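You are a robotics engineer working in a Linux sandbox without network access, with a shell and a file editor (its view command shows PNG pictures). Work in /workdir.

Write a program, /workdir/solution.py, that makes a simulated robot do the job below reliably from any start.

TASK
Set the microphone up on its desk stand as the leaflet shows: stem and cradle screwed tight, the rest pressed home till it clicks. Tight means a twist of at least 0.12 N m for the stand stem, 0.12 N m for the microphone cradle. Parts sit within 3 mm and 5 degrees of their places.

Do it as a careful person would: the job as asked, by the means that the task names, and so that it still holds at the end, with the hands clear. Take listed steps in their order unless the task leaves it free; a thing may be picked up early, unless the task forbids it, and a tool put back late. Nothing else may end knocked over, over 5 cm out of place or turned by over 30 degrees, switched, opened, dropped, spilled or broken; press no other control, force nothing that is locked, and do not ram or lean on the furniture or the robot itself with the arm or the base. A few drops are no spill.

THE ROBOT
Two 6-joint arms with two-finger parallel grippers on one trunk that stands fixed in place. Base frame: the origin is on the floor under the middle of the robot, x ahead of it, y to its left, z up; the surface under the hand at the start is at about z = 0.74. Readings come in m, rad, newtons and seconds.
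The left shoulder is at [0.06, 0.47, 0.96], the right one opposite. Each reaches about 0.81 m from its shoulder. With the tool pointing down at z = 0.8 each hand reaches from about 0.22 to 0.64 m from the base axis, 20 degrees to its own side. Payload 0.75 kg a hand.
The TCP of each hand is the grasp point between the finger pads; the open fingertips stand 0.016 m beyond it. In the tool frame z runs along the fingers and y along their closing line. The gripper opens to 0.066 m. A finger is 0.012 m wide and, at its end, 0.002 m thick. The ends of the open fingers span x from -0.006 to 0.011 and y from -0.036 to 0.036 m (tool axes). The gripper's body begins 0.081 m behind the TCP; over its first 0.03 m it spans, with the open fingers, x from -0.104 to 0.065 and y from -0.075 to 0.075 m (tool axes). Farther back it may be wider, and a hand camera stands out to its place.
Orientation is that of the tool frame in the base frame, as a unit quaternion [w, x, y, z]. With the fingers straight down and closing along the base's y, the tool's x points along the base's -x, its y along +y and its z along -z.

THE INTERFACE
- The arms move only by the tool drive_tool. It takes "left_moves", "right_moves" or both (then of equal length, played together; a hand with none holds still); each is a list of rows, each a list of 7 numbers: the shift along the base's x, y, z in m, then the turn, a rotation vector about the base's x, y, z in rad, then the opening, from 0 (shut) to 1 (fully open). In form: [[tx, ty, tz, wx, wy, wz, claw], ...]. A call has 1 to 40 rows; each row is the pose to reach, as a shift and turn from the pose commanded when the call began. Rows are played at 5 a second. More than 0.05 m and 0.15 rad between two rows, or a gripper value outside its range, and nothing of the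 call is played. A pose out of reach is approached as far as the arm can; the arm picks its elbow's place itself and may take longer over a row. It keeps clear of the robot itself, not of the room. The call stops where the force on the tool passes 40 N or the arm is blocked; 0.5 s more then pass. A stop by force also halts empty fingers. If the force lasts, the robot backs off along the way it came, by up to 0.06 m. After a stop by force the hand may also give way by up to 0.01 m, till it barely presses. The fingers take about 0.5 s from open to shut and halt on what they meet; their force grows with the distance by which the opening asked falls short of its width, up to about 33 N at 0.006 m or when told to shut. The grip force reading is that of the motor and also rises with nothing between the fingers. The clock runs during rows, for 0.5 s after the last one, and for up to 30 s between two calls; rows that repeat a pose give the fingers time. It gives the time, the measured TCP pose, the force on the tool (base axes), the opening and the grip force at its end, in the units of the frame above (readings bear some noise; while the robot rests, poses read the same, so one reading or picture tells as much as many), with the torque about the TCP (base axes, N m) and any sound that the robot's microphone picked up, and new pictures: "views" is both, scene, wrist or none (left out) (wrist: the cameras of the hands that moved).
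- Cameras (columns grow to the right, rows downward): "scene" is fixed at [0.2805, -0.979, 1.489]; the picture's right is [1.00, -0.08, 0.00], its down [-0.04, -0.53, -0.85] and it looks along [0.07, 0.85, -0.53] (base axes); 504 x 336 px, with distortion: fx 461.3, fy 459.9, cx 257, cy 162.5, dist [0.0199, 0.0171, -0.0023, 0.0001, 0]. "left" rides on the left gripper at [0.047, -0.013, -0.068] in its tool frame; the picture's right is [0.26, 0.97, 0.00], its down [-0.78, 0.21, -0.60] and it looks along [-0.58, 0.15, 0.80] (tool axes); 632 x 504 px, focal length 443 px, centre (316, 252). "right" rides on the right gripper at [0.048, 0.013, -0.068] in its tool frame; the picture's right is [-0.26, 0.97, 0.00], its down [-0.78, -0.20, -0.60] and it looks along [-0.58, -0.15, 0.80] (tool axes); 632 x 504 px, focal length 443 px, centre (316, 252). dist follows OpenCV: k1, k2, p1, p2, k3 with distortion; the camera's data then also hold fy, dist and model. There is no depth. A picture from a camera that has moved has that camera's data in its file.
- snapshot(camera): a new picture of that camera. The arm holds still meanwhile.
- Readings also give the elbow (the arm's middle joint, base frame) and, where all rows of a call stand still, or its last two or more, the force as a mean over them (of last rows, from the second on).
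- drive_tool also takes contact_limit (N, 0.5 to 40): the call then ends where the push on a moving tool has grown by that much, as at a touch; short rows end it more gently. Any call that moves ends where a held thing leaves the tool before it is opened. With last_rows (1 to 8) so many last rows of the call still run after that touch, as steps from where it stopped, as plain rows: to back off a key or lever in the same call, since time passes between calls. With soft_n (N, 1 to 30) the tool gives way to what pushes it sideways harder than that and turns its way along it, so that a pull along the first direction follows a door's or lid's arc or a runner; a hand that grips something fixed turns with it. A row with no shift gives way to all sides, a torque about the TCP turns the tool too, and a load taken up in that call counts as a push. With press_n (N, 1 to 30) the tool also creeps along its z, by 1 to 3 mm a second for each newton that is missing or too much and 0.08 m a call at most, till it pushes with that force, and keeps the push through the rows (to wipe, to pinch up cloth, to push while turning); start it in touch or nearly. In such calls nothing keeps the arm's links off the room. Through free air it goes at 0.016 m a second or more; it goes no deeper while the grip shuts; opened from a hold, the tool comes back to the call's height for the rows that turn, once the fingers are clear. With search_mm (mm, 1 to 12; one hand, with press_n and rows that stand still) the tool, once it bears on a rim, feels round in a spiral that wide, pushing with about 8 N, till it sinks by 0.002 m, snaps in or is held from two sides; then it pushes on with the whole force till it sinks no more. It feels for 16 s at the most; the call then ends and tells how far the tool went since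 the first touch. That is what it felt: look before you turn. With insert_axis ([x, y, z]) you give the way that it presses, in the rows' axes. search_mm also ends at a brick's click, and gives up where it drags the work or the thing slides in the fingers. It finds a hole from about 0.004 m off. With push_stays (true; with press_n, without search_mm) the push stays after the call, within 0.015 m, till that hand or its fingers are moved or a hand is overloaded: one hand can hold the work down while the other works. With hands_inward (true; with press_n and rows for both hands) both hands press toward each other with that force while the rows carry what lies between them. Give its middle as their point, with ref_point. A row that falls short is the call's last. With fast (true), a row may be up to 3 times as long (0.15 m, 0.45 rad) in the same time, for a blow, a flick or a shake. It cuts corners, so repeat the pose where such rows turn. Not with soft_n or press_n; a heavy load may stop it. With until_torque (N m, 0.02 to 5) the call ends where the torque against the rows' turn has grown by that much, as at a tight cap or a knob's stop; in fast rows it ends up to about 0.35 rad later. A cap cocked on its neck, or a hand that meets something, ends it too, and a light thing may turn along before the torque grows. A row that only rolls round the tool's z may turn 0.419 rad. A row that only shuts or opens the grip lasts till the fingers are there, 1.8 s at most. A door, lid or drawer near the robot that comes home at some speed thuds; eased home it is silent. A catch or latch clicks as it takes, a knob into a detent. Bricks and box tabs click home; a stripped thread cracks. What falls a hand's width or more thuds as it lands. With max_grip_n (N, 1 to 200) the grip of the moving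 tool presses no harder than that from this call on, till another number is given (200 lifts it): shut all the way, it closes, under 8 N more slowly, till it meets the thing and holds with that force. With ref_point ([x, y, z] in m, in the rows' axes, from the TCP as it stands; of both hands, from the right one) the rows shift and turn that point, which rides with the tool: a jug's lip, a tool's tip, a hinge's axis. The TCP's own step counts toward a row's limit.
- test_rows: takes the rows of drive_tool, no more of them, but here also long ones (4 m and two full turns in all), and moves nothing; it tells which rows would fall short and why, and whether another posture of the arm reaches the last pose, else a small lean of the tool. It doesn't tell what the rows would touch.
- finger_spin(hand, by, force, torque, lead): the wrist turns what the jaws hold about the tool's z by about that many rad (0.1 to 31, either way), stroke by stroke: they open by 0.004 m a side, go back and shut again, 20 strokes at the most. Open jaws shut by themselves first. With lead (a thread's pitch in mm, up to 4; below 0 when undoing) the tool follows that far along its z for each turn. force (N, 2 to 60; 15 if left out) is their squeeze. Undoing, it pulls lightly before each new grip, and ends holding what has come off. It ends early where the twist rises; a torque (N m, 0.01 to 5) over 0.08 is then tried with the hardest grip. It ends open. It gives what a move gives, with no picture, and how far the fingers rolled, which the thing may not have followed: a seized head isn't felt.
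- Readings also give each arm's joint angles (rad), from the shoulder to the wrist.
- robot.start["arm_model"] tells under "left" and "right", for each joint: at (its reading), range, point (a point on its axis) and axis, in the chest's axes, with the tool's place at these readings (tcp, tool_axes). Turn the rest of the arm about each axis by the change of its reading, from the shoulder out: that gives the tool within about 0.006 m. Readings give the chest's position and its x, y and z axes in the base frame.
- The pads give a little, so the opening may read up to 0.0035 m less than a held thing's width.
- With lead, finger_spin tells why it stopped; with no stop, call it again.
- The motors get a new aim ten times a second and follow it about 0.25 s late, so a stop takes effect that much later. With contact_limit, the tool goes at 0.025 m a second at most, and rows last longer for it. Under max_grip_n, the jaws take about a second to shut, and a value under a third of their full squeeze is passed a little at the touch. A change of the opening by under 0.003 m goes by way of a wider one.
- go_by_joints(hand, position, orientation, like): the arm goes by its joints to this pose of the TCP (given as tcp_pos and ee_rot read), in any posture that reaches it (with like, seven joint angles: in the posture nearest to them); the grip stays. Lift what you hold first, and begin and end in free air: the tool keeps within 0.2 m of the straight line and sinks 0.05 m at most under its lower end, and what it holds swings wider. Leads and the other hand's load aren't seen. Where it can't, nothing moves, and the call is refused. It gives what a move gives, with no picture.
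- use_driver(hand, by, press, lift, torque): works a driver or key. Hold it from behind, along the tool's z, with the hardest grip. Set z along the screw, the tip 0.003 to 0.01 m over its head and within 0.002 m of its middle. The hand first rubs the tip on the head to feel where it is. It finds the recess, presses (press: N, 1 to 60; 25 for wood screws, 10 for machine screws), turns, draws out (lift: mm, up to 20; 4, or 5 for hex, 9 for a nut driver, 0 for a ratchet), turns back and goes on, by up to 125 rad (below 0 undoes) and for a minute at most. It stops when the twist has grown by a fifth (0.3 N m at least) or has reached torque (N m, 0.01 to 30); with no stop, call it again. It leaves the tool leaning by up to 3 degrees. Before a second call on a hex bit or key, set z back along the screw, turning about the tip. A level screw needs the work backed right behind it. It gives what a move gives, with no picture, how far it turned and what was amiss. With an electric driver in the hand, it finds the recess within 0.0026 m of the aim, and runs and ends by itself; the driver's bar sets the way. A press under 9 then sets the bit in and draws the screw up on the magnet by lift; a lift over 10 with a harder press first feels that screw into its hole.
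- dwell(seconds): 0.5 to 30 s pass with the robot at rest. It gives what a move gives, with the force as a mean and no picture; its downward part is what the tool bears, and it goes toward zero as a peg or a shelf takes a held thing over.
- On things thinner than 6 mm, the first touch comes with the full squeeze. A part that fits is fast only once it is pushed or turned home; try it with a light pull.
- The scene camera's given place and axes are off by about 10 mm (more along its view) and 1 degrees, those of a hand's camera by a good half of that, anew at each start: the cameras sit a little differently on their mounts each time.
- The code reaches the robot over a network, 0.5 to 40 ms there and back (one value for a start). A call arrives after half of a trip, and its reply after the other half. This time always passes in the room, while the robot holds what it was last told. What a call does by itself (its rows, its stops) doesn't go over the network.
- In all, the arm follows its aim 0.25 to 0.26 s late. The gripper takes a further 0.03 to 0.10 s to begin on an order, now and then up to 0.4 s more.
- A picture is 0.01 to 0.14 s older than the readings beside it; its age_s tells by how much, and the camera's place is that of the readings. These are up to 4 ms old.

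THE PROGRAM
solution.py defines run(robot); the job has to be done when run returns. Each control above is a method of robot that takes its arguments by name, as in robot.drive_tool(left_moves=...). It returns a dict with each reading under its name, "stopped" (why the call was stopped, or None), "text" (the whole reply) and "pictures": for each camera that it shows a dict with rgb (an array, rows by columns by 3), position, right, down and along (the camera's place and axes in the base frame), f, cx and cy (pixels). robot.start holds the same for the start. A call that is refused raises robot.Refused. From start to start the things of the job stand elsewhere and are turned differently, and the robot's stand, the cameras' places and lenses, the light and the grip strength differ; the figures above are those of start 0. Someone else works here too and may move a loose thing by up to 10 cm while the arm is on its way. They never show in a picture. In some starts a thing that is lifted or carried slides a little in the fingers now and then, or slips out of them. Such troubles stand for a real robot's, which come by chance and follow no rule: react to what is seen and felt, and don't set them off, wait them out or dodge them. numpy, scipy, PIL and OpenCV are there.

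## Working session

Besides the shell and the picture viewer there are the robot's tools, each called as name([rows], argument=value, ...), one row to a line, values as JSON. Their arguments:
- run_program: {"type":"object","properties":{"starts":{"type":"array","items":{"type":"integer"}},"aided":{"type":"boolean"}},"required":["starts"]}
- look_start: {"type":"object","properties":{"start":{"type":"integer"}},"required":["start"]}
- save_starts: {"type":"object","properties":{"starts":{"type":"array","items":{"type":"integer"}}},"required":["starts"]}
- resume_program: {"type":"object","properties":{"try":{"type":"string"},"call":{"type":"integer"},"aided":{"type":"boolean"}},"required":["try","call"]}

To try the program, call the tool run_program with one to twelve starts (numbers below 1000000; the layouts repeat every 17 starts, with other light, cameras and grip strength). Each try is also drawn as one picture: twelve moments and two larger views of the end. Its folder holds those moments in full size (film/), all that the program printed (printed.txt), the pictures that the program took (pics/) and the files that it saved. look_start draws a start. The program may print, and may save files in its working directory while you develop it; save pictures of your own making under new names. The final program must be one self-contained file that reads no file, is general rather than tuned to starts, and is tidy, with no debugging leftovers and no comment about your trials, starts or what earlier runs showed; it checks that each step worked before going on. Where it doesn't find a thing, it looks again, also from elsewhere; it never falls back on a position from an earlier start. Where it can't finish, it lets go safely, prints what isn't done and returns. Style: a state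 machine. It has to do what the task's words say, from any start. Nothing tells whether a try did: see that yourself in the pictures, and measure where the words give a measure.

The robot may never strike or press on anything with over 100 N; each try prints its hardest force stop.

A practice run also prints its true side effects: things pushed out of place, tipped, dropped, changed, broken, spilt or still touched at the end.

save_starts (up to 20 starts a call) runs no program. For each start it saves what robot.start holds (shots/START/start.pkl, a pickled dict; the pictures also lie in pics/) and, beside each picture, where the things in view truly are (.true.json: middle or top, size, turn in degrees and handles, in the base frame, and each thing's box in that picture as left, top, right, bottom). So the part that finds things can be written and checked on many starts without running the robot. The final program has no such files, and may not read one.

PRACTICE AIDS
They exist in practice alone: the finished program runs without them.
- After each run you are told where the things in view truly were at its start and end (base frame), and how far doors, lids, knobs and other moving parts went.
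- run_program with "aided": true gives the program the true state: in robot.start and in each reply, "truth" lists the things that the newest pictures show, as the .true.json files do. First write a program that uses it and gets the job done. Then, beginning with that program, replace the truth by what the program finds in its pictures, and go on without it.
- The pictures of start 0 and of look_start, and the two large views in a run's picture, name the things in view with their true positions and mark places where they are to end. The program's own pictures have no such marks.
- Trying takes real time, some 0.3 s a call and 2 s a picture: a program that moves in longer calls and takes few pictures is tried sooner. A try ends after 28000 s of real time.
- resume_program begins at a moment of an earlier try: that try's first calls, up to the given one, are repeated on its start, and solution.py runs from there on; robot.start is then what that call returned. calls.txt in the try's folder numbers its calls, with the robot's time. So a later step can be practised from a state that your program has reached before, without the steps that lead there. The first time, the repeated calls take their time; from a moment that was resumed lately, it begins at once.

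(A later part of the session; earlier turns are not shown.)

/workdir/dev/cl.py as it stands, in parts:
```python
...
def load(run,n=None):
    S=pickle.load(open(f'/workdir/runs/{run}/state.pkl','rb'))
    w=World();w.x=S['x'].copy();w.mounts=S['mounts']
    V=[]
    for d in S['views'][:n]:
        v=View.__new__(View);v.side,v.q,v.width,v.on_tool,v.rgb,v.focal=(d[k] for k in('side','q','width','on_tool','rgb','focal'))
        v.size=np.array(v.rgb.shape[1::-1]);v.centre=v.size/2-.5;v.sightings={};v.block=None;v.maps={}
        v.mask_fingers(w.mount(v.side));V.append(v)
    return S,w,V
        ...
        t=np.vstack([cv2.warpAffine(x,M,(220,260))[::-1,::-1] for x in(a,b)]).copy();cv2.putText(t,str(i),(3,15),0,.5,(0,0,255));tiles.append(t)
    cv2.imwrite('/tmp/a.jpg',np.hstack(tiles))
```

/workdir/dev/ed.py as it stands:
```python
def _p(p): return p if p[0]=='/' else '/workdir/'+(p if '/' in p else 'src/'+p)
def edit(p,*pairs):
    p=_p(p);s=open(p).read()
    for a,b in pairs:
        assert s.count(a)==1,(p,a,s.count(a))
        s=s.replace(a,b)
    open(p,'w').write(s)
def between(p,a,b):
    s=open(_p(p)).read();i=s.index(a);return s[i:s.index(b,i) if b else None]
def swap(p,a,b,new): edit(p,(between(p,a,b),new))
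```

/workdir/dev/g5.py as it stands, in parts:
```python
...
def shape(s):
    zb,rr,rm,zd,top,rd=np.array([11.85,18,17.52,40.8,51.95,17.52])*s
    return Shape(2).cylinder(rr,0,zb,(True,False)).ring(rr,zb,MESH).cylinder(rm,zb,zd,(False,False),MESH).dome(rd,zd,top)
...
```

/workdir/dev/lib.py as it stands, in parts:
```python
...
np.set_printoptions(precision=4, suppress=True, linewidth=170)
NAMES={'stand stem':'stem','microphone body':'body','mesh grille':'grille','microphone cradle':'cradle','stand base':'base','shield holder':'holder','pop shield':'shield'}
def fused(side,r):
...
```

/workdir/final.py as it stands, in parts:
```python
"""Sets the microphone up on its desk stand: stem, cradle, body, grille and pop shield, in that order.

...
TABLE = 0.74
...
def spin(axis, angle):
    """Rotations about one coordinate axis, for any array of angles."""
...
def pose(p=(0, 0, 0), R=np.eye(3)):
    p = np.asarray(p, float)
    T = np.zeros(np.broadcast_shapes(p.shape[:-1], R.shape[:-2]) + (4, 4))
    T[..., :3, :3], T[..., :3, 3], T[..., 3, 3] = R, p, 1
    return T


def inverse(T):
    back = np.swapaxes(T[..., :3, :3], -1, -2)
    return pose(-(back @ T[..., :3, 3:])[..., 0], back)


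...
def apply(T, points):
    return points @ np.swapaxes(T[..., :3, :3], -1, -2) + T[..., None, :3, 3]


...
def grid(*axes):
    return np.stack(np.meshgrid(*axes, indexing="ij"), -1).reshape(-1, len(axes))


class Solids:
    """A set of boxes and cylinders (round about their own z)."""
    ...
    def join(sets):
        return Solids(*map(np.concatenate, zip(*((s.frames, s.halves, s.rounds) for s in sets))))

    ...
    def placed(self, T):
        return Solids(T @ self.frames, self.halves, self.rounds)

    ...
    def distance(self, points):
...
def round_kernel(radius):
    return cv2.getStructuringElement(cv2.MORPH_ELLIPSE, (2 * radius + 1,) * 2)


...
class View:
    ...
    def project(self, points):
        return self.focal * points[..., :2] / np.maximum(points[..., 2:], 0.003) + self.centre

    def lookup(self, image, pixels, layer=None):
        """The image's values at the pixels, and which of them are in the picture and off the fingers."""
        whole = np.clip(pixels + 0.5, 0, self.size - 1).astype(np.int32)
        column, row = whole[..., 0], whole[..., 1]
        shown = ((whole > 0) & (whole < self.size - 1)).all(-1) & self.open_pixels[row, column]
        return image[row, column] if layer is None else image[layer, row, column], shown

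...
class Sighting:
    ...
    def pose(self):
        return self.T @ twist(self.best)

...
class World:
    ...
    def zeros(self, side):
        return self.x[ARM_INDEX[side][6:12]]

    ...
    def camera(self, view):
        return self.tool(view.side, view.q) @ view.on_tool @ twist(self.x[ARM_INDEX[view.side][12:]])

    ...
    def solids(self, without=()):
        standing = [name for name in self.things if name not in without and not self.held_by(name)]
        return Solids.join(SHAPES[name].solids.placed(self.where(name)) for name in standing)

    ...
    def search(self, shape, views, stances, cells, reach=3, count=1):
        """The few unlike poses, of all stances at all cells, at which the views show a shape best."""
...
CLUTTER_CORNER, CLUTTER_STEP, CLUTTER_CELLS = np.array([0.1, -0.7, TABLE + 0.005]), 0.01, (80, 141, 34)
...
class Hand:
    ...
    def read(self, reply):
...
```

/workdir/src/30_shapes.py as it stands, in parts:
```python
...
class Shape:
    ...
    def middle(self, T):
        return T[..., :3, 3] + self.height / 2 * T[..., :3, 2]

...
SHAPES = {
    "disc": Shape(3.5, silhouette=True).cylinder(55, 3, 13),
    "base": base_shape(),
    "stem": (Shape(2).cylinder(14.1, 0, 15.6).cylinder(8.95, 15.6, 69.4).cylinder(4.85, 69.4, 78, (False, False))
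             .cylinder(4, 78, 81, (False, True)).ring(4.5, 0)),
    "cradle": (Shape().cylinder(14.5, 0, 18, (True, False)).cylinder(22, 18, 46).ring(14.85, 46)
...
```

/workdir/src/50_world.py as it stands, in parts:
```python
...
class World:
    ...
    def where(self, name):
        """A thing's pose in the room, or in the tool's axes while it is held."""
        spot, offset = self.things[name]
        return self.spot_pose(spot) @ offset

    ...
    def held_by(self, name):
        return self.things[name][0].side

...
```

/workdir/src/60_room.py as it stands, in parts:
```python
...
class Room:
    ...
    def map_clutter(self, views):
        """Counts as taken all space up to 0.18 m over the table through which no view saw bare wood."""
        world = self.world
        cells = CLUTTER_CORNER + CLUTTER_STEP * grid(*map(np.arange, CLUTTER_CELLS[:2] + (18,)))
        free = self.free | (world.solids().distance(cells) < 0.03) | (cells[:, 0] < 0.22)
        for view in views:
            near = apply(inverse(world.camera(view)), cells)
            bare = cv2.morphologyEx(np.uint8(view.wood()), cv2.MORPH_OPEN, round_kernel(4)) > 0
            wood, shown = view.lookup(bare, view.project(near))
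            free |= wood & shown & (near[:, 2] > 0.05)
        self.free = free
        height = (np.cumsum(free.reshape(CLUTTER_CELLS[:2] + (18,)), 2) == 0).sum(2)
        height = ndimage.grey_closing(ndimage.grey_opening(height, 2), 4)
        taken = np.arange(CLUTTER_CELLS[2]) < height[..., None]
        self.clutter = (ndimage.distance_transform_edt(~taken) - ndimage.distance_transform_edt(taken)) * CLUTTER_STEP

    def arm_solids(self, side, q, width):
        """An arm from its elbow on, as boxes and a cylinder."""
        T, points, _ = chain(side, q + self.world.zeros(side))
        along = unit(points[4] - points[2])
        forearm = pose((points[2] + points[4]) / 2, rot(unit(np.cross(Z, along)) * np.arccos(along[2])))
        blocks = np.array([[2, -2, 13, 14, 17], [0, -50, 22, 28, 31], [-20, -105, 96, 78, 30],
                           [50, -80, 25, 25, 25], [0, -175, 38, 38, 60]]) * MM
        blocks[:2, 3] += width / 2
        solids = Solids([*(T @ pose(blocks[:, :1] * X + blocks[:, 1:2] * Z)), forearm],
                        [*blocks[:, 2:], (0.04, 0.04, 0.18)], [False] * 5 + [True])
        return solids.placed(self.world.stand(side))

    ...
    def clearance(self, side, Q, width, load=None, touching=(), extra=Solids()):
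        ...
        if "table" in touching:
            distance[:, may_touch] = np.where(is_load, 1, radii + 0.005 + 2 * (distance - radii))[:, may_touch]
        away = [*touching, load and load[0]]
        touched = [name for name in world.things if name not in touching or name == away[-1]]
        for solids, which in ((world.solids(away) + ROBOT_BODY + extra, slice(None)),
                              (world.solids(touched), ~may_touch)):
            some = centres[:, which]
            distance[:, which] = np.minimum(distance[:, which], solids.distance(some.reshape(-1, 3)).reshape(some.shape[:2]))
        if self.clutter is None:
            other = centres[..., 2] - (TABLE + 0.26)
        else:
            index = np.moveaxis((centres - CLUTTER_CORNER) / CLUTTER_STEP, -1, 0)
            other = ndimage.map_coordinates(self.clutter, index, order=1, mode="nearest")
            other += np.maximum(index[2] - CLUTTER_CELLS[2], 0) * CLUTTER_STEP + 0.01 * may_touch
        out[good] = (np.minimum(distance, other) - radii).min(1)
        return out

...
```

```bash
cd /workdir; cat > dev/cl2.py <<'EOF'
import sys;sys.path.insert(0,'/workdir/dev')
from cl import *
S,w,V=load(sys.argv[1],30);p=np.array(eval(sys.argv[2]))
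cells = CLUTTER_CORNER + CLUTTER_STEP * grid(*map(np.arange, CLUTTER_CELLS[:2] + (18,)))
i,j=int(round((p[0]-.1)/.01)),int(round((p[1]+.7)/.01))
free=np.zeros(len(cells),bool)
last=None
for k,view in enumerate(V):
    if k in(0,1,9,17) or 18<=k<24: continue
    near = apply(inverse(w.camera(view)), cells)
    bare = cv2.morphologyEx(np.uint8(view.wood()), cv2.MORPH_OPEN, round_kernel(4)) > 0
    wood, shown = view.lookup(bare, view.project(near))
    free |= wood & shown & (near[:, 2] > 0.05)
    height = (np.cumsum(free.reshape(CLUTTER_CELLS[:2] + (18,)), 2) == 0).sum(2)[i-3:i+4,j-3:j+4]
    if k>9 and (last!=height).any(): print(k);print(height)
    last=height
EOF
export OMP_NUM_THREADS=1; python dev/cl2.py 046_start50 '(0.448,0.268)'
```

```text
10
[[ 0  0  0  0  0  0  0]
 [ 2  4  6  7  9 11 15]
 [ 5  7  9 10 12 14 16]
 [ 6  7  9 10 12 13 14]
 [ 4  6  7  8  9 10 11]
 [ 2  3  3  3  3  5  5]
 [ 0  0  0  0  0  0  0]]
11
[[ 0  0  0  0  0  0  0]
 [ 2  3  5  6  9 11  9]
 [ 2  3  5 10 11  8  7]
 [ 2  3  9 10 10  6  6]
 [ 2  6  7  8  4  4  4]
 [ 2  3  3  3  3  3  2]
 [ 0  0  0  0  0  0  0]]
13
[[ 0  0  0  0  0  0  0]
 [ 1  3  5  6  9 11  9]
 [ 1  3  5 10 11  8  7]
 [ 1  3  9 10 10  6  6]
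 [ 1  6  7  8  4  4  4]
 [ 1  3  3  3  3  3  2]
 [ 0  0  0  0  0  0  0]]
14
[[ 0  0  0  0  0  0  0]
 [ 0  3  5  6  9  8  1]
 [ 0  3  5 10 11  8  1]
 [ 0  3  9 10 10  6  1]
 [ 0  6  7  8  4  4  0]
 [ 0  3  3  3  3  3  0]
 [ 0  0  0  0  0  0  0]]
16
[[ 0  0  0  0  0  0  0]
 [ 0  3  5  6  9  8  1]
 [ 0  3  5 10 11  8  1]
 [ 0  3  9 10 10  6  1]
 [ 0  4  7  8  4  4  0]
 [ 0  3  3  3  3  3  0]
 [ 0  0  0  0  0  0  0]]
24
[[ 0  0  0  0  0  0  0]
 [ 0  3  5  6  9  8  0]
 [ 0  3  5 10 11  8  1]
 [ 0  3  9 10 10  6  1]
 [ 0  4  7  8  4  4  0]
 [ 0  3  3  3  3  3  0]
 [ 0  0  0  0  0  0  0]]
25
[[ 0  0  0  0  0  0  0]
 [ 0  3  4  5  7  8  0]
 [ 0  3  5 10 11  8  1]
 [ 0  3  9 10 10  6  1]
 [ 0  4  7  5  4  4  0]
 [ 0  3  3  3  3  3  0]
 [ 0  0  0  0  0  0  0]]
28
[[ 0  0  0  0  0  0  0]
 [ 0  3  4  5  6  4  0]
 [ 0  3  5 10  6  4  1]
 [ 0  3  9 10  9  4  1]
 [ 0  4  4  5  4  4  0]
 [ 0  3  3  3  3  3  0]
 [ 0  0  0  0  0  0  0]]
29
[[ 0  0  0  0  0  0  0]
 [ 0  3  4  5  6  4  0]
 [ 0  3  5 10  6  4  1]
 [ 0  3  5 10  9  4  1]
 [ 0  4  4  5  4  4  0]
 [ 0  3  3  3  3  3  0]
 [ 0  0  0  0  0  0  0]]
```

```bash
cd /workdir; cat > dev/cl3.py <<'EOF'
import sys;sys.path.insert(0,'/workdir/dev')
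from cl import *
NAMES={'stand stem':'stem','microphone body':'body','mesh grille':'grille','microphone cradle':'cradle','stand base':'base','shield holder':'holder','pop shield':'shield'}
def truth(l):
    d={}
    for g in glob.glob(f'/workdir/shots/{l}/pics/*.true.json'):
        j=json.load(open(g))
        for t in (j if isinstance(j,list) else j['things']): d[NAMES.get(t['name'],t['name'])]=t
    return d
cells = CLUTTER_CORNER + CLUTTER_STEP * grid(*map(np.arange, CLUTTER_CELLS[:2] + (18,)))
tiles=[]
for run in sorted(sum((glob.glob('/workdir/runs/'+a) for a in sys.argv[1].split(',')),[])):
    run=run.split('/')[-1];T=truth(int(run.split('start')[1])%17)
    S,w,V=load(run,18);sol=[]
    for n in NAMES.values():
        if n not in T: continue
        t=T[n];P=pose([*t['centre'][:2],TABLE],spin(2,np.radians(t['yaw'])))
        if n=='base': P=P@pose((-.008,0,0))
        sol.append(SHAPES[n].solids.placed(P))
    near_things=Solids.join(sol).distance(cells)<.03
    row=[]
    for R in eval(sys.argv[2]):
        free=near_things|(cells[:,0]<.22)
        for k,view in enumerate(V):
            if k in(0,1,9,17): continue
            near = apply(inverse(w.camera(view)), cells)
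            bare = cv2.morphologyEx(np.uint8(view.wood()), cv2.MORPH_OPEN, round_kernel(4))
            if R:
                bare = cv2.morphologyEx(bare, cv2.MORPH_CLOSE, round_kernel(2))
            wood, shown = view.lookup(cv2.distanceTransform(bare,cv2.DIST_L2,3), view.project(near))
            free |= (wood*near[:,2]>R*view.focal) & shown & (near[:, 2] > 0.05)
        h = (np.cumsum(free.reshape(CLUTTER_CELLS[:2] + (18,)), 2) == 0).sum(2)
        h = ndimage.grey_closing(ndimage.grey_opening(h, 2), 4)
        p=T['new valve']['centre'] if 'new valve' in T else (0,0);i,j=int(round((p[0]-.1)/.01)),int(round((p[1]+.7)/.01))
        print(run,R,h[i-1:i+2,j-1:j+2].ravel(),end=' | ')
        im=cv2.applyColorMap(np.uint8(np.clip(h*14,0,255)),cv2.COLORMAP_JET)[:70,15:125]
        im=cv2.resize(im[::-1,::-1],None,fx=2,fy=2,interpolation=cv2.INTER_NEAREST);cv2.putText(im,run[9:],(3,135),0,.4,(255,255,255));row.append(im)
    print();tiles.append(np.hstack(row))
while len(tiles)%2: tiles.append(tiles[0]*0)
cv2.imwrite('/tmp/a.jpg',np.vstack([np.hstack(tiles[i:i+2]) for i in range(0,len(tiles),2)]))
EOF
export OMP_NUM_THREADS=1; python dev/cl3.py '045_*,046_*' '(0,.004,.007)'
```

```text
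045_start42 0 [ 5 10 10  9 10 10  9  9  5] | 045_start42 0.004 [ 9 10 10  9 10 10  9  9  6] | 045_start42 0.007 [10 10 11 10 10 11 10 10 10] | 
045_start43 0 [4 4 3 9 9 5 9 9 5] | 045_start43 0.004 [ 7 11 11  9 11 11  9  9  9] | 045_start43 0.007 [10 11 11 10 11 11 10 10 10] | 
045_start44 0 [5 5 5 7 7 6 8 8 6] | 045_start44 0.004 [6 6 6 9 9 9 9 9 9] | 045_start44 0.007 [ 8  8  7 10 10 10 10 10 10] | 
045_start45 0 [5 4 3 5 5 5 5 5 5] | 045_start45 0.004 [8 8 8 9 9 9 9 9 9] | 045_start45 0.007 [ 9 10 10 10 10 10 10 10 10] | 
045_start46 0 [4 9 9 4 9 9 4 4 4] | 045_start46 0.004 [ 9 10 10  9 10 10  5  5  5] | 045_start46 0.007 [10 11 11 10 10 10  8  9  9] | 
045_start47 0 [5 6 6 9 9 6 9 9 5] | 045_start47 0.004 [ 5 11 11  9 11 11  9  9  6] | 045_start47 0.007 [10 11 11 10 11 11 10 10 10] | 
045_start48 0 [4 4 3 5 9 9 5 9 9] | 045_start48 0.004 [ 7 10 10  7 10 10  5 10 10] | 045_start48 0.007 [ 8 11 11 10 11 11 10 10 10] | 
045_start49 0 [5 5 4 6 6 5 6 6 5] | 045_start49 0.004 [ 6 10 10  9 10 10  9  9  9] | 045_start49 0.007 [10 11 11 10 11 11 10 10 10] | 
046_start50 0 [ 5 10 10  7 10 10  7  7  4] | 046_start50 0.004 [ 9 10 11  9 10 10  8  8  5] | 046_start50 0.007 [10 11 12 10 10 10  9  9  9] | 
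046_start51 0 [ 5 10 10  8 10 10  8  8  5] | 046_start51 0.004 [ 6 10 11  9 10 10  9 10 10] | 046_start51 0.007 [10 11 12 10 11 11 10 10 10] | 
046_start52 0 [5 9 9 5 9 9 5 5 5] | 046_start52 0.004 [ 5 10 10  9 10 10  9 10 10] | 046_start52 0.007 [ 6 11 11  9 11 11  9 10 10] | 
046_start53 0 [5 5 5 5 9 9 4 9 9] | 046_start53 0.004 [ 8 10 10  9 10 10  9  9  9] | 046_start53 0.007 [10 11 11 10 11 11  9 10 10] | 
046_start54 0 [5 5 4 5 9 9 5 9 9] | 046_start54 0.004 [7 7 5 7 9 9 6 9 9] | 046_start54 0.007 [10 11 11 10 11 11  9 10 10] | 
046_start55 0 [4 5 5 4 5 5 4 4 4] | 046_start55 0.004 [ 5 10 10  5 10 10  5  6  6] | 046_start55 0.007 [ 9 11 11  9 11 11  6 10 10] | 
046_start56 0 [5 5 4 5 5 5 5 5 5] | 046_start56 0.004 [6 6 5 6 9 9 5 9 9] | 046_start56 0.007 [10 10 10 10 10 10  9 10 10] | 
046_start57 0 [18 18 18 18 18 18 18 18 18] | 046_start57 0.004 [18 18 18 18 18 18 18 18 18] | 046_start57 0.007 [18 18 18 18 18 18 18 18 18] | 
```

View /tmp/a.jpg

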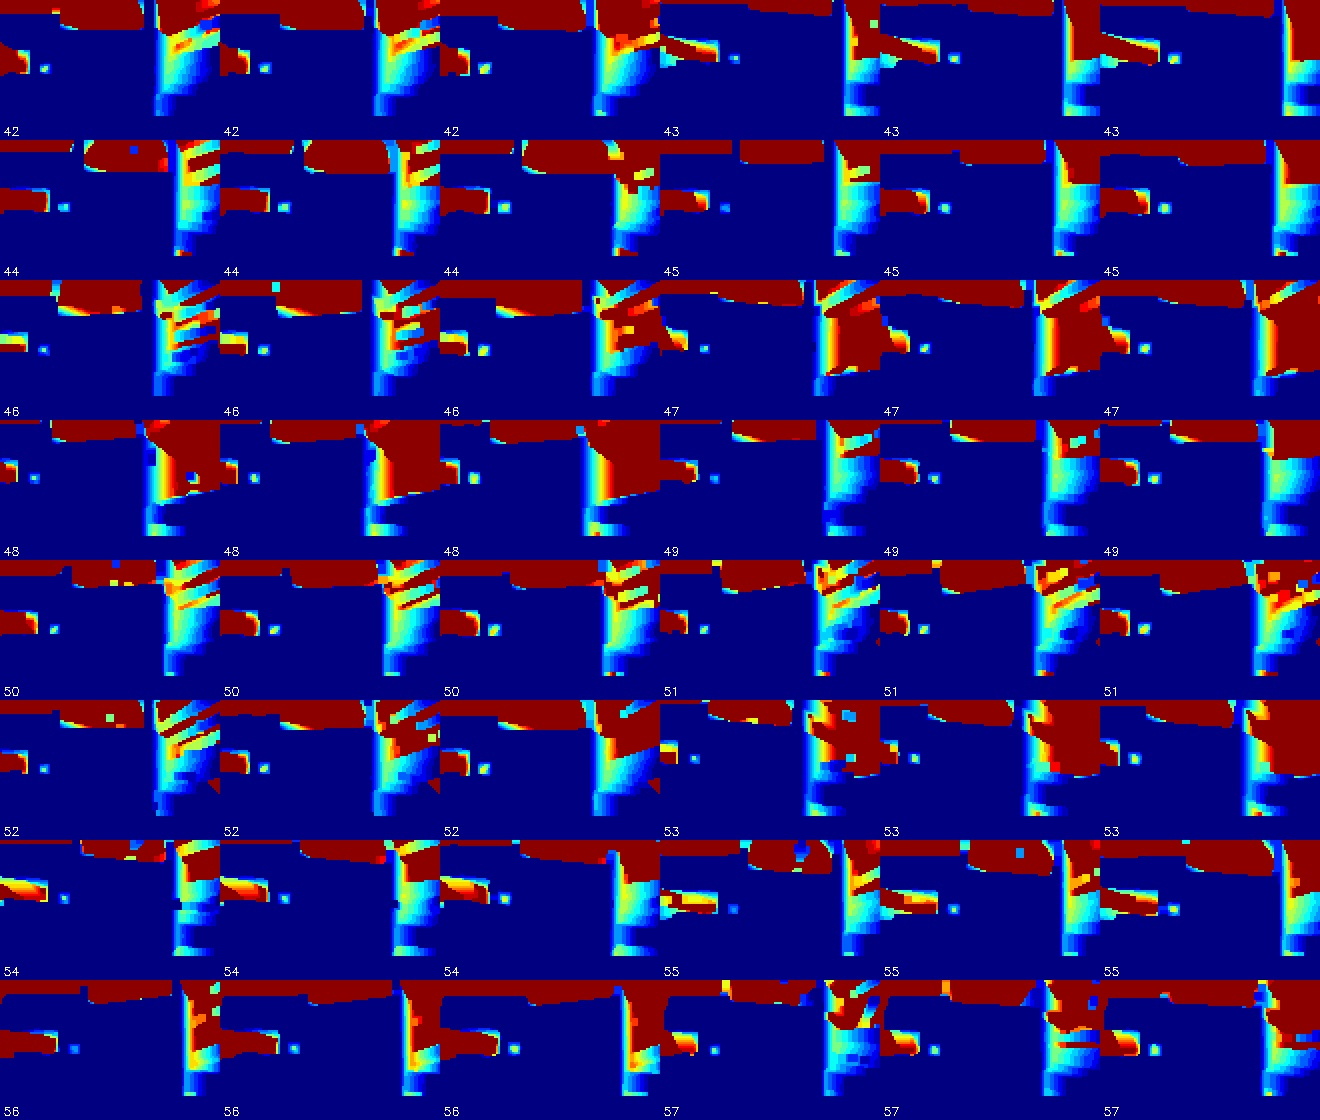

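```bash
cd /workdir; python - <<'EOF'
exec(open('/workdir/dev/ed.py').read())
edit('60_room.py',('''        """Counts as taken all space up to 0.18 m over the table through which no view saw bare wood."""
        world = self.world
        cells = CLUTTER_CORNER + CLUTTER_STEP * grid(*map(np.arange, CLUTTER_CELLS[:2] + (18,)))
        free = self.free | (world.solids().distance(cells) < 0.03) | (cells[:, 0] < 0.22)
        for view in views:
            near = apply(inverse(world.camera(view)), cells)
            bare = cv2.morphologyEx(np.uint8(view.wood()), cv2.MORPH_OPEN, round_kernel(4)) > 0
            wood, shown = view.lookup(bare, view.project(near))
            free |= wood & shown & (near[:, 2] > 0.05)
        self.free = free
        height = (np.cumsum(free.reshape(CLUTTER_CELLS[:2] + (18,)), 2) == 0).sum(2)
''','''        """Counts as taken each cell up to 0.18 m over the table that no view saw wholly against bare wood.

        The space round the job's own things is left out.
        """
        world = self.world
        cells = CLUTTER_CORNER + CLUTTER_STEP * grid(*map(np.arange, CLUTTER_CELLS[:2] + (18,)))
        unmapped = [name for name in world.things if not world.held_by(name)
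                    and self.to_clutter(SHAPES[name].middle(world.where(name)) * [1, 1, 0] + TABLE * Z) < 0]
        self.free |= (world.solids(set(world.things) - set(unmapped)).distance(cells) < 0.03) | (cells[:, 0] < 0.22)
        for view in views:
            near = apply(inverse(world.camera(view)), cells)
            bare = cv2.morphologyEx(np.uint8(view.wood()), cv2.MORPH_OPEN, round_kernel(4))
            bare = cv2.distanceTransform(cv2.morphologyEx(bare, cv2.MORPH_CLOSE, round_kernel(2)), cv2.DIST_L2, 3)
            radius, shown = view.lookup(bare, view.project(near))
            self.free |= (radius * near[:, 2] / view.focal > 0.7 * CLUTTER_STEP) & shown & (near[:, 2] > 0.05)
        height = (np.cumsum(self.free.reshape(CLUTTER_CELLS[:2] + (18,)), 2) == 0).sum(2)
'''),
('''    def arm_solids(''','''    def to_clutter(self, points):
        """The distance from points to the space that is not known to be free."""
        if self.clutter is None:
            return points[..., 2] - (TABLE + 0.26)
        index = (points.reshape(-1, 3) - CLUTTER_CORNER).T / CLUTTER_STEP
        distance = ndimage.map_coordinates(self.clutter, index, order=1, mode="nearest")
        return (distance + np.maximum(index[2] - CLUTTER_CELLS[2], 0) * CLUTTER_STEP).reshape(points.shape[:-1])

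    def arm_solids('''),
('''        if self.clutter is None:
            other = centres[..., 2] - (TABLE + 0.26)
        else:
            index = np.moveaxis((centres - CLUTTER_CORNER) / CLUTTER_STEP, -1, 0)
            other = ndimage.map_coordinates(self.clutter, index, order=1, mode="nearest")
            other += np.maximum(index[2] - CLUTTER_CELLS[2], 0) * CLUTTER_STEP + 0.01 * may_touch
        out[good] = (np.minimum(distance, other) - radii).min(1)
''','''        out[good] = (np.minimum(distance, self.to_clutter(centres) + 0.01 * may_touch) - radii).min(1)
'''))
EOF
sed -n 86,128p src/50_world.py; for s in 57 54; do echo $s; grep -n "base q\|roll\|==" runs/046_start$s/log.txt | sed 's/ \(stem\|cradle\) q[^ ]* d\[[^]]*\]\[[^]]*\]//' | awk '/pick body/{exit}1' | grep -v "roll 2\.[0-9]* q6 2\.[67]" | cut -c1-110; done
```

```text
        spot = {FALLEN: pose(SHAPES[name].middle(T)), IN_HAND: T @ pose(pad_height(inverse(T)) * Z)}.get(rest, T)
        self.things[name] = self.new_spot(spot, rest, side, spread), inverse(spot) @ T

    def fix(self, name, to, offset):
        self.things[name] = self.things[to][0], offset

    def group(self, name):
        """A thing and all that is fixed together with it, each with its pose in their spot's axes."""
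        return {other: offset for other, (spot, offset) in self.things.items() if spot is self.things[name][0]}

    def renew(self, name, T, spread=1.0):
        """Gives a thing's whole group a new spot."""
        old = self.things[name][0]
        spot = self.new_spot(T, old.rest, old.side, spread)
        self.things.update({other: (spot, offset) for other, offset in self.group(name).items()})
        return spot

    def lose(self, name, place):
        """Forgets a thing's group, except where it was last and how it hangs together."""
        group = self.group(name)
        self.lost[name] = place, {other: inverse(group[name]) @ offset for other, offset in group.items()}
        for other in group:
            del self.things[other]

    def spot_pose(self, spot):
        return spot.guess @ twist(self.x[spot.index])

    def where(self, name):
        """A thing's pose in the room, or in the tool's axes while it is held."""
        spot, offset = self.things[name]
        return self.spot_pose(spot) @ offset

    def rest(self, name):
        return self.things[name][0].rest if name in self.things else None

    def held_by(self, name):
        return self.things[name][0].side

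    def solids(self, without=()):
        standing = [name for name in self.things if name not in without and not self.held_by(name)]
        return Solids.join(SHAPES[name].solids.placed(self.where(name)) for name in standing)

    def add(self, view):
57
1:== 0 t0 survey None None
7:== 35 t67 pick stem None
12:== 45 t108 carry stem left
13:  v21 c48 l base q0.59/106 d[-1.  -0.3 -0. ][0.  0.  0.1] off[-48.    0.1  32.2] l4.9
14:  v22 c50 l base q0.68/97 d[0.1 0.1 0.2][0. 0. 0.] off[ 0.  -0.  25.9] l0.3
15:== 50 t120 enter stem left
16:  v23 c54 l base q0.68/70 d[-0.3 -0.1  0.1][0.  0.  0.1] off[ 0.4 -0.3 12.6] l0.2
23:  v24 c61 l base q0.66/62 d[ 0.2  0.1 -0.4][0.  0.  0.1] off[-0.4  0.3  5.4] l0.1
24:== 61 t132 start_thread stem left
26:== 65 t139 screw stem left
28:     roll 0.05 q6 -1.45 tw -0.011 Fz 0.1
29:  v26 c75 r base q0.71/47 d[ 0.8 -0.6  0.5][ 0.  -0.1 -0.1] off[ 0.3 -0.   5.6] l0.3
31:     roll 2.90 q6 1.45 tw 0.008 Fz 8.5
32:  v27 c83 r base q0.68/51 d[ 0.8 -0.1 -0.3][ 0.  -0.1 -0.3] off[ 0.3 -0.1  4.9] l0.2
34:     roll 2.90 q6 1.45 tw 0.021 Fz 1.8
35:  v28 c92 r base q0.69/50 d[ 1.7 -1.3 -0.1][0. 0. 0.] off[ 0.3 -0.1  4.2] l0.3
37:     roll 2.90 q6 1.44 tw 0.085 Fz 8.6
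38:  v29 c100 r base q0.70/50 d[ 0.5 -0.7  0.2][0. 0. 0.] off[ 0.3 -0.1  3.5] l0.2
40:     roll 2.90 q6 1.46 tw 0.023 Fz 8.7
41:  v30 c109 r base q0.69/50 d[ 0.2 -0.2  0.1][0. 0. 0.] off[ 0.3 -0.1  2.9] l0.3
43:     roll 2.90 q6 1.45 tw 0.093 Fz 11.0
44:  v31 c117 r base q0.70/50 d[ 0.6 -0.4 -0.1][0.  0.  0.2] off[ 0.3 -0.   2.2] l0.3
46:     roll 2.90 q6 1.45 tw -0.010 Fz 11.2
47:  v32 c125 r base q0.68/51 d[ 0.5 -0.6  0.1][0. 0. 0.] off[ 0.3 -0.1  1.4] l0.3
49:     roll 2.90 q6 1.44 tw 0.077 Fz 7.8
50:  v33 c133 r base q0.70/49 d[ 0.2 -0.3 -0.2][0.  0.  0.1] off[ 0.3 -0.1  0.7] l0.2
52:     roll 2.90 q6 1.44 tw 0.062 Fz 6.1
53:  v34 c142 r base q0.70/50 d[ 0.  -0.2  0. ][0.  0.  0.1] off[ 0.3 -0.1  0. ] l0.3
56:     roll 2.90 q6 -0.06 tw -0.161 Fz 3.2
57:     roll 0.05 q6 -0.05 tw 0.171 Fz 2.3
58:     roll 0.05 q6 0.00 tw 0.233 Fz 4.0
59:     roll 0.03 q6 0.03 tw 0.199 Fz 3.0
60:     roll 0.03 q6 0.05 tw 0.300 Fz 8.0
61:     roll 0.03 q6 0.08 tw 0.294 Fz 4.1
62:     roll 0.03 q6 0.10 tw 0.189 Fz 7.7
63:     roll 0.05 q6 0.16 tw 0.192 Fz 6.1
64:     roll 0.03 q6 0.19 tw 0.160 Fz 7.5
65:     roll 0.05 q6 0.24 tw 0.130 Fz 7.1
66:     roll 0.05 q6 0.30 tw 0.138 Fz 7.6
67:     roll 0.05 q6 0.34 tw 0.181 Fz 5.7
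68:     roll 0.05 q6 0.38 tw 0.255 Fz 4.1
69:     roll 0.03 q6 0.41 tw 0.219 Fz 8.1
70:     roll 0.03 q6 0.44 tw 0.245 Fz 4.7
71:     roll 0.03 q6 0.46 tw 0.257 Fz 4.2
72:     roll 0.03 q6 0.49 tw 0.239 Fz 8.4
73:     roll 0.03 q6 0.51 tw 0.238 Fz 4.1
74:     roll 0.03 q6 0.55 tw 0.178 Fz 3.6
75:     roll 0.05 q6 0.58 tw 0.264 Fz 5.1
76:     roll 0.03 q6 0.61 tw 0.315 Fz 6.8
77:     roll 0.03 q6 0.63 tw 0.287 Fz 7.1
78:== 173 t353 check stem left
79:  v35 c178 r base q0.63/194 d[ 1.6 -1.   0.1][ 0.   0.1 -0.6]
84:== 178 t362 pick cradle left
89:== 187 t375 carry cradle right
90:  v40 c189 r base q0.60/124 d[0. 0. 0.][0.1 0.  0. ] off[-29.9 -32.2  24. ] l10.0
92:== 191 t383 enter cradle right
101:== 200 t392 start_thread cradle right
103:== 204 t399 screw cradle right
105:     roll 0.05 q6 -1.45 tw 0.013 Fz 2.0
106:  v45 c212 r base q0.56/139 d[-0.6 -2.7  0.1][0.  0.1 0. ] off[-0.  -0.2  5.8] l0.0
108:     roll 2.90 q6 1.45 tw -0.000 Fz 9.8
109:  v46 c220 r base q0.58/149 d[-0.2 -0.3  0. ][0. 0. 0.] off[ 0.  -0.1  5.2] l0.0
111:     roll 2.90 q6 1.45 tw 0.047 Fz 8.9
112:  v47 c229 r base q0.56/145 d[ 3.  -1.1 -0.1][0. 0. 0.] off[-0.  -0.1  4.5] l0.1
114:     roll 2.90 q6 1.45 tw 0.074 Fz 12.4
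115:  v48 c238 r base q0.60/150 d[ 4.3  0.9 -0.1][0. 0. 0.] off[-0.  -0.2  3.9] l0.0
117:     roll 2.90 q6 1.45 tw 0.039 Fz 5.7
118:  v49 c246 r base q0.59/146 d[2.5 1.5 0.1][0. 0. 0.] off[-0.  -0.1  3.2] l0.0
120:     roll 2.90 q6 1.45 tw 0.034 Fz 7.6
121:  v50 c254 r base q0.56/146 d[ 2.3  0.6 -0.1][0. 0. 0.] off[-0.1 -0.1  2.4] l0.0
123:     roll 2.90 q6 1.45 tw 0.054 Fz 9.1
124:  v51 c262 r base q0.56/145 d[ 0.5 -0.4 -0.1][ 0.  -0.1  0. ] off[ 0.  -0.1  1.7] l0.1
126:     roll 2.90 q6 1.45 tw 0.079 Fz 7.4
127:  v52 c272 r base q0.60/141 d[ 2.1 -0.1  0.1][0. 0. 0.] off[ 0.  -0.1  1.1] l0.1
129:     roll 2.90 q6 1.46 tw 0.076 Fz 5.9
130:  v53 c281 r base q0.58/138 d[ 3.3  0.  -0.1][0. 0. 0.] off[-0.2 -0.1  0.3] l0.0
133:     roll 2.90 q6 -0.02 tw -0.158 Fz 2.1
134:     roll 0.05 q6 -0.01 tw 0.165 Fz 8.3
135:     roll 0.05 q6 0.04 tw 0.173 Fz 9.9
136:     roll 0.05 q6 0.08 tw 0.212 Fz 10.8
137:     roll 0.03 q6 0.11 tw 0.175 Fz 10.3
138:     roll 0.05 q6 0.16 tw 0.200 Fz 10.3
139:     roll 0.03 q6 0.19 tw 0.162 Fz 4.4
140:     roll 0.05 q6 0.23 tw 0.208 Fz 8.2
141:     roll 0.03 q6 0.26 tw 0.202 Fz 7.7
142:     roll 0.03 q6 0.28 tw 0.263 Fz 7.1
143:     roll 0.03 q6 0.29 tw 0.443 Fz 7.7
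144:== 301 t591 check cradle right
145:  v54 c306 r base q0.58/317 d[3.6 0.5 0. ][ -0.1  -0.1 -20.5]
54
1:== 0 t0 survey None None
7:== 30 t62 pick stem None
12:== 40 t104 carry stem right
13:  v21 c42 r base q0.68/53 d[-0.4  0.1  0.2][0. 0. 0.] off[-25.8 -51.3  40. ] l1.4
14:  v22 c44 r base q0.80/45 d[ 0.3 -0.1 -0.1][0. 0. 0.] off[ 0.6 -0.5 24.6] l0.3
15:== 44 t111 enter stem right
16:  v23 c46 r base q0.79/41 d[ 0.1 -0.1  0. ][0.  0.  0.1] off[-0.  -0.  13.2] l0.3
22:  v24 c52 r base q0.76/41 d[-0.2 -0.  -0.2][0.  0.  0.2] off[0.1 0.3 5.7] l0.1
23:== 52 t120 start_thread stem right
25:== 56 t127 screw stem right
27:     roll 0.00 q6 -2.70 tw 0.009 Fz 2.2
28:  v26 c64 r base q0.70/46 d[ 0.4 -0.6  0.2][ 0.   0.  -0.2] off[0.1 0.1 5.7] l0.2
30:     roll 2.50 q6 -0.21 tw 0.048 Fz 7.1
31:  v27 c71 r base q0.72/44 d[ 1.8 -1.3  0.2][-0.1  0.   0.9] off[-0.3 -1.8  1.5] l0.1
33:     roll 2.50 q6 -0.21 tw 0.033 Fz 5.0
34:  v28 c80 r base q0.76/39 d[ 1.3 -3.1 -0.1][0.  0.  1.1] off[-0.2 -1.   3.4] l0.2
36:     roll 2.50 q6 -0.20 tw 0.061 Fz 3.7
37:  v29 c88 r base q0.72/42 d[ 1.9 -3.  -0. ][0.  0.  0.7] off[0.1 0.9 2.5] l0.3
39:     roll 2.50 q6 -0.21 tw 0.038 Fz 7.6
40:  v30 c96 r base q0.68/41 d[ 0.9 -0.4 -0. ][0.  0.  0.3] off[-0.1 -0.5  2. ] l0.2
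42:     roll 2.50 q6 -0.21 tw 0.076 Fz 5.7
43:  v31 c104 r base q0.70/44 d[ 1.8 -2.5  0. ][0.  0.  1.2] off[0.1 0.3 3.4] l0.3
45:     roll 2.50 q6 -0.20 tw 0.025 Fz 5.9
46:  v32 c112 r base q0.63/44 d[ 2.  -2.5  0.3][ 0.  -0.1  0.4] off[-0.3 -0.6  0.2] l0.3
48:     roll 2.50 q6 -0.21 tw 0.064 Fz 3.1
49:  v33 c120 r base q0.69/41 d[ 2.4 -3.8 -0.4][0.  0.  0.4] off[0.1 0.2 1.8] l0.1
51:     roll 2.50 q6 -0.21 tw 0.029 Fz 5.3
52:  v34 c128 r base q0.67/45 d[ 0.4 -0.7  0.3][0.  0.  0.8] off[ 0.  -0.1  0.8] l0.1
54:     roll 2.50 q6 -0.20 tw -0.034 Fz 5.8
55:  v35 c136 r base q0.67/42 d[ 1.1 -2.8 -0.2][0.  0.  0.7] off[0.  0.3 0.4] l0.1
58:     roll 2.50 q6 -0.88 tw -0.177 Fz 1.1
59:     roll 0.05 q6 -0.87 tw 0.240 Fz 7.6
60:     roll 0.03 q6 -0.85 tw 0.260 Fz 6.4
61:     roll 0.03 q6 -0.82 tw 0.270 Fz 7.4
62:     roll 0.03 q6 -0.80 tw 0.239 Fz 5.7
63:     roll 0.03 q6 -0.78 tw 0.220 Fz 6.2
64:     roll 0.03 q6 -0.76 tw 0.251 Fz 6.4
65:     roll 0.03 q6 -0.72 tw 0.218 Fz 3.2
66:     roll 0.03 q6 -0.70 tw 0.267 Fz 5.4
67:     roll 0.03 q6 -0.68 tw 0.240 Fz 6.6
68:     roll 0.03 q6 -0.65 tw 0.270 Fz 5.5
69:     roll 0.03 q6 -0.63 tw 0.285 Fz 7.9
70:     roll 0.03 q6 -0.62 tw 0.442 Fz 5.7
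71:== 157 t321 check stem right
72:  v36 c162 r base q0.69/199 d[ 1.2 -0.5 -0.1][ 0.1  0.  -0.8]
79:== 162 t332 pick cradle right
84:== 171 t344 carry cradle right
85:  v41 c173 r base q0.49/139 d[0.6 0.5 0.2][ 0.  -0.1  0. ] off[-35.7 -30.7  32.6] l3.7
86:  v42 c175 r base q0.60/64 d[ 0.1 -0.3 -0.2][0. 0. 0.] off[-1.   0.1 27.2] l0.2
87:== 175 t350 enter cradle right
88:  v43 c179 r base q0.54/66 d[-0.8 -0.   0. ][0. 0. 0.] off[ 0.5  0.2 15. ] l0.1
95:  v44 c186 r base q0.56/59 d[ 0.2 -0.1 -0. ][0. 0. 0.] off[-0.1  0.6  5.6] l0.1
96:== 186 t362 start_thread cradle right
98:== 190 t369 screw cradle right
100:     roll 0.05 q6 -1.45 tw 0.018 Fz 1.9
101:  v46 c197 r base q0.61/119 d[-0.3 -1.1 -0.1][0. 0. 0.] off[ 0.  -0.   5.8] l0.0
103:     roll 2.90 q6 1.45 tw 0.029 Fz 9.0
104:  v47 c205 r base q0.56/124 d[-0.2 -0.6  0.2][-0.1  0.   0. ] off[0.1 0.1 5.2] l0.1
106:     roll 2.90 q6 1.45 tw 0.027 Fz 11.3
107:  v48 c213 r base q0.56/125 d[ 0.3  0.1 -0.1][0. 0. 0.] off[-0.   0.1  4.5] l0.0
109:     roll 2.90 q6 1.45 tw -0.012 Fz 6.4
110:  v49 c223 r base q0.60/124 d[ 0.  -0.8  0.1][-0.1  0.   0. ] off[0.  0.3 3.8] l0.0
112:     roll 2.90 q6 1.45 tw 0.008 Fz 4.2
113:  v50 c231 r base q0.60/119 d[-0.1  0.3 -0. ][0.1 0.  0. ] off[0.  0.1 3.1] l0.0
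115:     roll 2.90 q6 1.45 tw 0.028 Fz 7.1
116:  v51 c239 r base q0.59/124 d[-0.4  0.3  1. ][0. 0. 0.] off[0.1 0.1 3. ] l0.1
118:     roll 2.90 q6 1.45 tw 0.014 Fz 7.7
119:  v52 c247 r base q0.61/119 d[ 0.3 -0.7 -0.8][0. 0. 0.] off[0.  0.2 1.8] l0.0
121:     roll 2.90 q6 1.44 tw 0.026 Fz 5.1
122:  v53 c255 r base q0.60/122 d[ 0.1 -0.3 -0.1][-0.1  0.   0. ] off[0.  0.1 1.1] l0.1
124:     roll 2.90 q6 1.45 tw 0.039 Fz 6.9
125:  v54 c263 r base q0.57/117 d[ 0.5 -0.7  0.1][0. 0. 0.] off[ 0.  -0.1  0.5] l0.1
128:     roll 2.90 q6 -0.26 tw -0.232 Fz 2.6
129:     roll 0.05 q6 -0.26 tw 0.224 Fz 8.9
130:     roll 0.03 q6 -0.24 tw 0.212 Fz 9.2
131:     roll 0.03 q6 -0.22 tw 0.251 Fz 7.1
132:     roll 0.03 q6 -0.19 tw 0.260 Fz 7.7
133:     roll 0.03 q6 -0.17 tw 0.242 Fz 7.2
134:     roll 0.03 q6 -0.14 tw 0.242 Fz 7.7
135:     roll 0.03 q6 -0.13 tw 0.331 Fz 6.5
136:     roll 0.03 q6 -0.13 tw 0.549 Fz 7.4
137:== 280 t532 check cradle right
138:  v55 c285 r base q0.55/335 d[ 1.1  0.7 -0.5][0.1 0.  1.8]
```

```bash
cd /workdir; cat > dev/tw.py <<'EOF'
import re,glob,sys
import numpy as np
for f in sorted(sum((glob.glob(f'/workdir/runs/{a}_start*/log.txt') for a in sys.argv[1].split(',')),[])):
    L=open(f).read().split('\n');st=None;out=[]
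    for l in L:
        m=re.match(r'== \d+ t\d+ (\w+) (\w+)',l)
        if m:
            if m[1]=='screw': cur=dict(n=m[2],stops=0,d=np.zeros(3),tw=[],q=[],F=[],last=None);out.append(cur)
            st=m[1];continue
        if not out or st not in('screw','check') or (st=='check' and cur['last'] is not None): continue
        if 'torque grew' in l: cur['stops']+=1;cur['tw']=[];cur['q']=[]
        m=re.search(r'roll (\S+) q6 (\S+) tw (\S+) Fz (\S+)',l)
        if m and cur['stops']: cur['tw'].append(float(m[3]));cur['q'].append(float(m[2]))
        if m and float(m[1])>1 and float(m[3])>-.1: cur['F'].append(float(m[4]))
        m=re.search(r'base q\S+ d\[([^\]]*)\]\[([^\]]*)\]',l)
        if m:
            a,b=np.array(m[1].split(),float),np.array(m[2].split(),float)
            if st=='check': cur['last']=b[2]
            else: cur['d']+=[a[0],a[1],b[2]]
    print(f.split('/')[-2],' | '.join('%s st%d sh%4.0f yaw%5.1f %5s F%4.1f n%2d span%.2f max%.2f'%(c['n'][:2],c['stops'],np.hypot(*c['d'][:2]),c['d'][2],c['last'],np.mean(c['F'] or [0]),len(c['tw']),np.ptp(c['q'] or [0]),max(c['tw'] or [0])) for c in out))
EOF
python dev/tw.py 042,043,044,045,046
```

```text
042_start21 st st2 sh   3 yaw  0.0   0.4 F 8.4 n 7 span0.24 max0.41 | cr st1 sh   0 yaw  0.0   0.0 F 9.4 n 5 span0.12 max0.42
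042_start22 st st1 sh   1 yaw  0.0  -1.0 F 6.7 n12 span0.50 max0.34 | cr st1 sh   0 yaw -0.2   0.0 F 9.4 n 7 span0.22 max0.49
042_start23 st st1 sh   0 yaw  0.0   6.0 F 7.2 n 8 span0.29 max0.39 | cr st1 sh  11 yaw  0.0   1.4 F 8.6 n 8 span0.26 max0.54
042_start24 st st1 sh   3 yaw  1.1   0.1 F 9.0 n10 span0.40 max0.34 | cr st1 sh   2 yaw  0.0   0.2 F 9.8 n 7 span0.24 max0.43
042_start25 st st2 sh   4 yaw  1.1  -0.7 F 7.2 n13 span0.56 max0.26 | cr st1 sh   3 yaw  0.3   0.0 F10.6 n 8 span0.28 max0.56
042_start26 st st1 sh   1 yaw  0.3  -0.3 F11.4 n16 span0.71 max0.37 | cr st1 sh   1 yaw -0.9   0.5 F 9.6 n 7 span0.23 max0.57
042_start27 st st0 sh   0 yaw  0.0  None F 0.0 n 0 span0.00 max0.00 | st st0 sh   0 yaw  0.0  None F 0.0 n 0 span0.00 max0.00 | st st2 sh   0 yaw  0.0   0.3 F 1.2 n43 span2.08 max0.23 | st st1 sh   2 yaw -1.2   0.6 F 9.6 n11 span0.46 max0.34 | cr st1 sh   3 yaw  0.0  -4.5 F10.8 n10 span0.37 max0.62
042_start28 st st1 sh   0 yaw  0.0  -0.6 F12.5 n15 span0.65 max0.40 | cr st1 sh   1 yaw  0.4  -0.8 F12.1 n 8 span0.27 max0.53
043_start23 st st0 sh   0 yaw  0.0  None F 0.0 n 0 span0.00 max0.00 | st st0 sh   0 yaw  0.0  None F 9.4 n 0 span0.00 max0.00 | st st0 sh   0 yaw  0.0  None F10.5 n 0 span0.00 max0.00 | st st1 sh   0 yaw  0.0   0.9 F 7.8 n12 span0.51 max0.35 | cr st1 sh  10 yaw  0.0   0.3 F 9.2 n10 span0.38 max0.42
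043_start27 st st1 sh   4 yaw -0.5   0.4 F 9.9 n 9 span0.32 max0.52 | cr st1 sh   3 yaw  0.0  -4.1 F11.1 n 9 span0.32 max0.57
043_start28 st st1 sh   1 yaw -0.3  -0.3 F12.4 n 8 span0.29 max0.37 | cr st1 sh   0 yaw  0.1  -0.1 F11.4 n 8 span0.27 max0.62
043_start29 st st1 sh   1 yaw  0.9  -1.2 F 8.9 n10 span0.38 max0.43 | cr st1 sh   1 yaw -0.7   0.0 F 9.7 n 8 span0.26 max0.72
043_start30 st st0 sh   0 yaw  0.0  None F 7.9 n 0 span0.00 max0.00 | st st2 sh   2 yaw  0.8  -0.9 F 9.2 n 4 span0.07 max0.46 | cr st1 sh   2 yaw -0.1   0.1 F 9.5 n 7 span0.21 max0.62
043_start31 st st1 sh   4 yaw  0.7  -0.7 F 8.9 n 9 span0.32 max0.51 | cr st1 sh   1 yaw  0.0   0.0 F10.4 n 6 span0.15 max0.62
044_start32 st st1 sh   2 yaw  0.5   0.7 F 9.2 n15 span0.63 max0.45 | cr st1 sh   4 yaw  0.0   0.9 F 9.9 n 9 span0.32 max0.61
044_start33 st st1 sh   3 yaw  1.1   0.4 F10.3 n13 span0.53 max0.40 | cr st1 sh   0 yaw  0.8  -0.8 F11.1 n 8 span0.28 max0.51
044_start34 st st1 sh   1 yaw  0.4   0.2 F 9.1 n10 span0.41 max0.30 | cr st1 sh   6 yaw -0.4  -1.4 F 7.9 n 8 span0.28 max0.49
044_start35 st st1 sh   2 yaw  0.7  -2.0 F 8.5 n12 span0.51 max0.31 | cr st1 sh   3 yaw  2.8  -0.5 F 9.2 n 8 span0.27 max0.61
044_start36 st st1 sh   0 yaw  0.0  -0.2 F 8.1 n 8 span0.29 max0.48 | cr st1 sh   1 yaw  0.0  -2.0 F 8.1 n 9 span0.33 max0.54
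044_start37 st st1 sh   1 yaw  1.4  -0.8 F 8.6 n 8 span0.31 max0.34 | cr st1 sh  18 yaw 12.9   0.3 F 7.4 n 7 span0.21 max0.71
044_start38 st st1 sh   2 yaw  0.0  -0.6 F12.4 n 7 span0.24 max0.39 | cr st1 sh   1 yaw  0.0  -1.0 F 9.9 n 6 span0.15 max0.70
044_start39 st st1 sh   5 yaw -0.8   1.1 F 8.9 n 9 span0.35 max0.30 | cr st1 sh  10 yaw-10.0  -2.1 F 7.3 n 8 span0.27 max0.68 | cr st0 sh   0 yaw  0.0  -0.5 F 0.0 n 0 span0.00 max0.00
044_start40 st st2 sh   5 yaw -0.3   0.3 F 5.9 n20 span0.91 max0.34 | cr st1 sh   4 yaw  0.0  -0.9 F 8.1 n11 span0.44 max0.39
044_start41 st st2 sh   2 yaw  0.6  -0.6 F 9.4 n 3 span0.04 max0.49 | cr st1 sh   3 yaw  0.0   0.1 F 9.0 n 7 span0.22 max0.51
045_start42 st st0 sh   2 yaw  0.5  None F 9.5 n 0 span0.00 max0.00 | st st1 sh   0 yaw  0.0   0.0 F 5.9 n12 span0.26 max0.37 | cr st1 sh   0 yaw -0.1  -0.2 F10.9 n12 span0.28 max0.41
045_start43 st st1 sh   1 yaw  0.2  -0.5 F15.0 n15 span0.33 max0.35 | cr st1 sh   1 yaw  0.3  -0.3 F10.0 n10 span0.63 max0.54
045_start44 st st4 sh   3 yaw -0.4   1.6 F 8.6 n13 span0.40 max0.41 | cr st1 sh   2 yaw  0.0  -0.8 F 9.7 n12 span0.27 max0.48
045_start45 st st3 sh   1 yaw  0.1  -0.4 F11.7 n15 span0.33 max0.30 | cr st1 sh   1 yaw  0.0   0.1 F12.4 n11 span0.24 max0.37
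045_start46 st st1 sh   4 yaw  0.9   0.0 F 8.4 n11 span0.23 max0.41 | cr st1 sh   5 yaw -0.1   0.0 F 7.9 n10 span0.26 max0.45
045_start47 st st1 sh   3 yaw  0.3   0.3 F 8.4 n11 span0.26 max0.42 | cr st1 sh   2 yaw  0.0  -0.3 F11.4 n13 span0.28 max0.61
045_start48 st st1 sh   3 yaw  0.2  -0.5 F 9.3 n12 span0.31 max0.37 | cr st1 sh   1 yaw -0.6   0.0 F 9.6 n10 span0.17 max0.47
045_start49 st st1 sh   4 yaw  0.1   0.2 F 9.2 n10 span0.19 max0.39 | cr st1 sh   7 yaw  0.0  -1.8 F10.2 n12 span0.30 max0.53
046_start50 st st1 sh   1 yaw  0.7  -0.3 F 9.6 n12 span0.30 max0.38 | cr st1 sh   3 yaw  1.2  -0.2 F11.0 n11 span0.25 max0.47
046_start51 st st1 sh   1 yaw  0.7  -0.6 F 9.0 n14 span0.38 max0.39 | cr st1 sh   1 yaw  0.1   0.0 F10.0 n13 span0.30 max0.50
046_start52 st st1 sh   2 yaw  1.0  -1.1 F 8.7 n13 span0.31 max0.41 | cr st1 sh   2 yaw  0.0   0.4 F 9.2 n11 span0.22 max0.51
046_start53 st st1 sh   5 yaw  0.0   0.3 F 8.9 n12 span0.29 max0.40 | cr st1 sh   3 yaw  0.2  -0.4 F 8.7 n12 span0.26 max0.46
046_start54 st st1 sh  25 yaw  6.3  -0.8 F 5.5 n13 span0.26 max0.44 | cr st1 sh   4 yaw  0.0   1.8 F 7.2 n 9 span0.13 max0.55
046_start55 st st1 sh   3 yaw  0.0  -0.5 F10.4 n 4 span0.04 max0.39 | cr st1 sh   1 yaw  0.0   0.1 F10.6 n 8 span0.19 max0.39
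046_start56 st st1 sh   2 yaw  0.0   0.3 F12.1 n13 span0.30 max0.36 | cr st1 sh   6 yaw -5.0  -0.4 F 8.9 n11 span0.28 max0.42
046_start57 st st1 sh   7 yaw  0.0  -0.6 F 8.0 n22 span0.69 max0.32 | cr st1 sh  17 yaw  0.0 -20.5 F 8.4 n11 span0.31 max0.44
```

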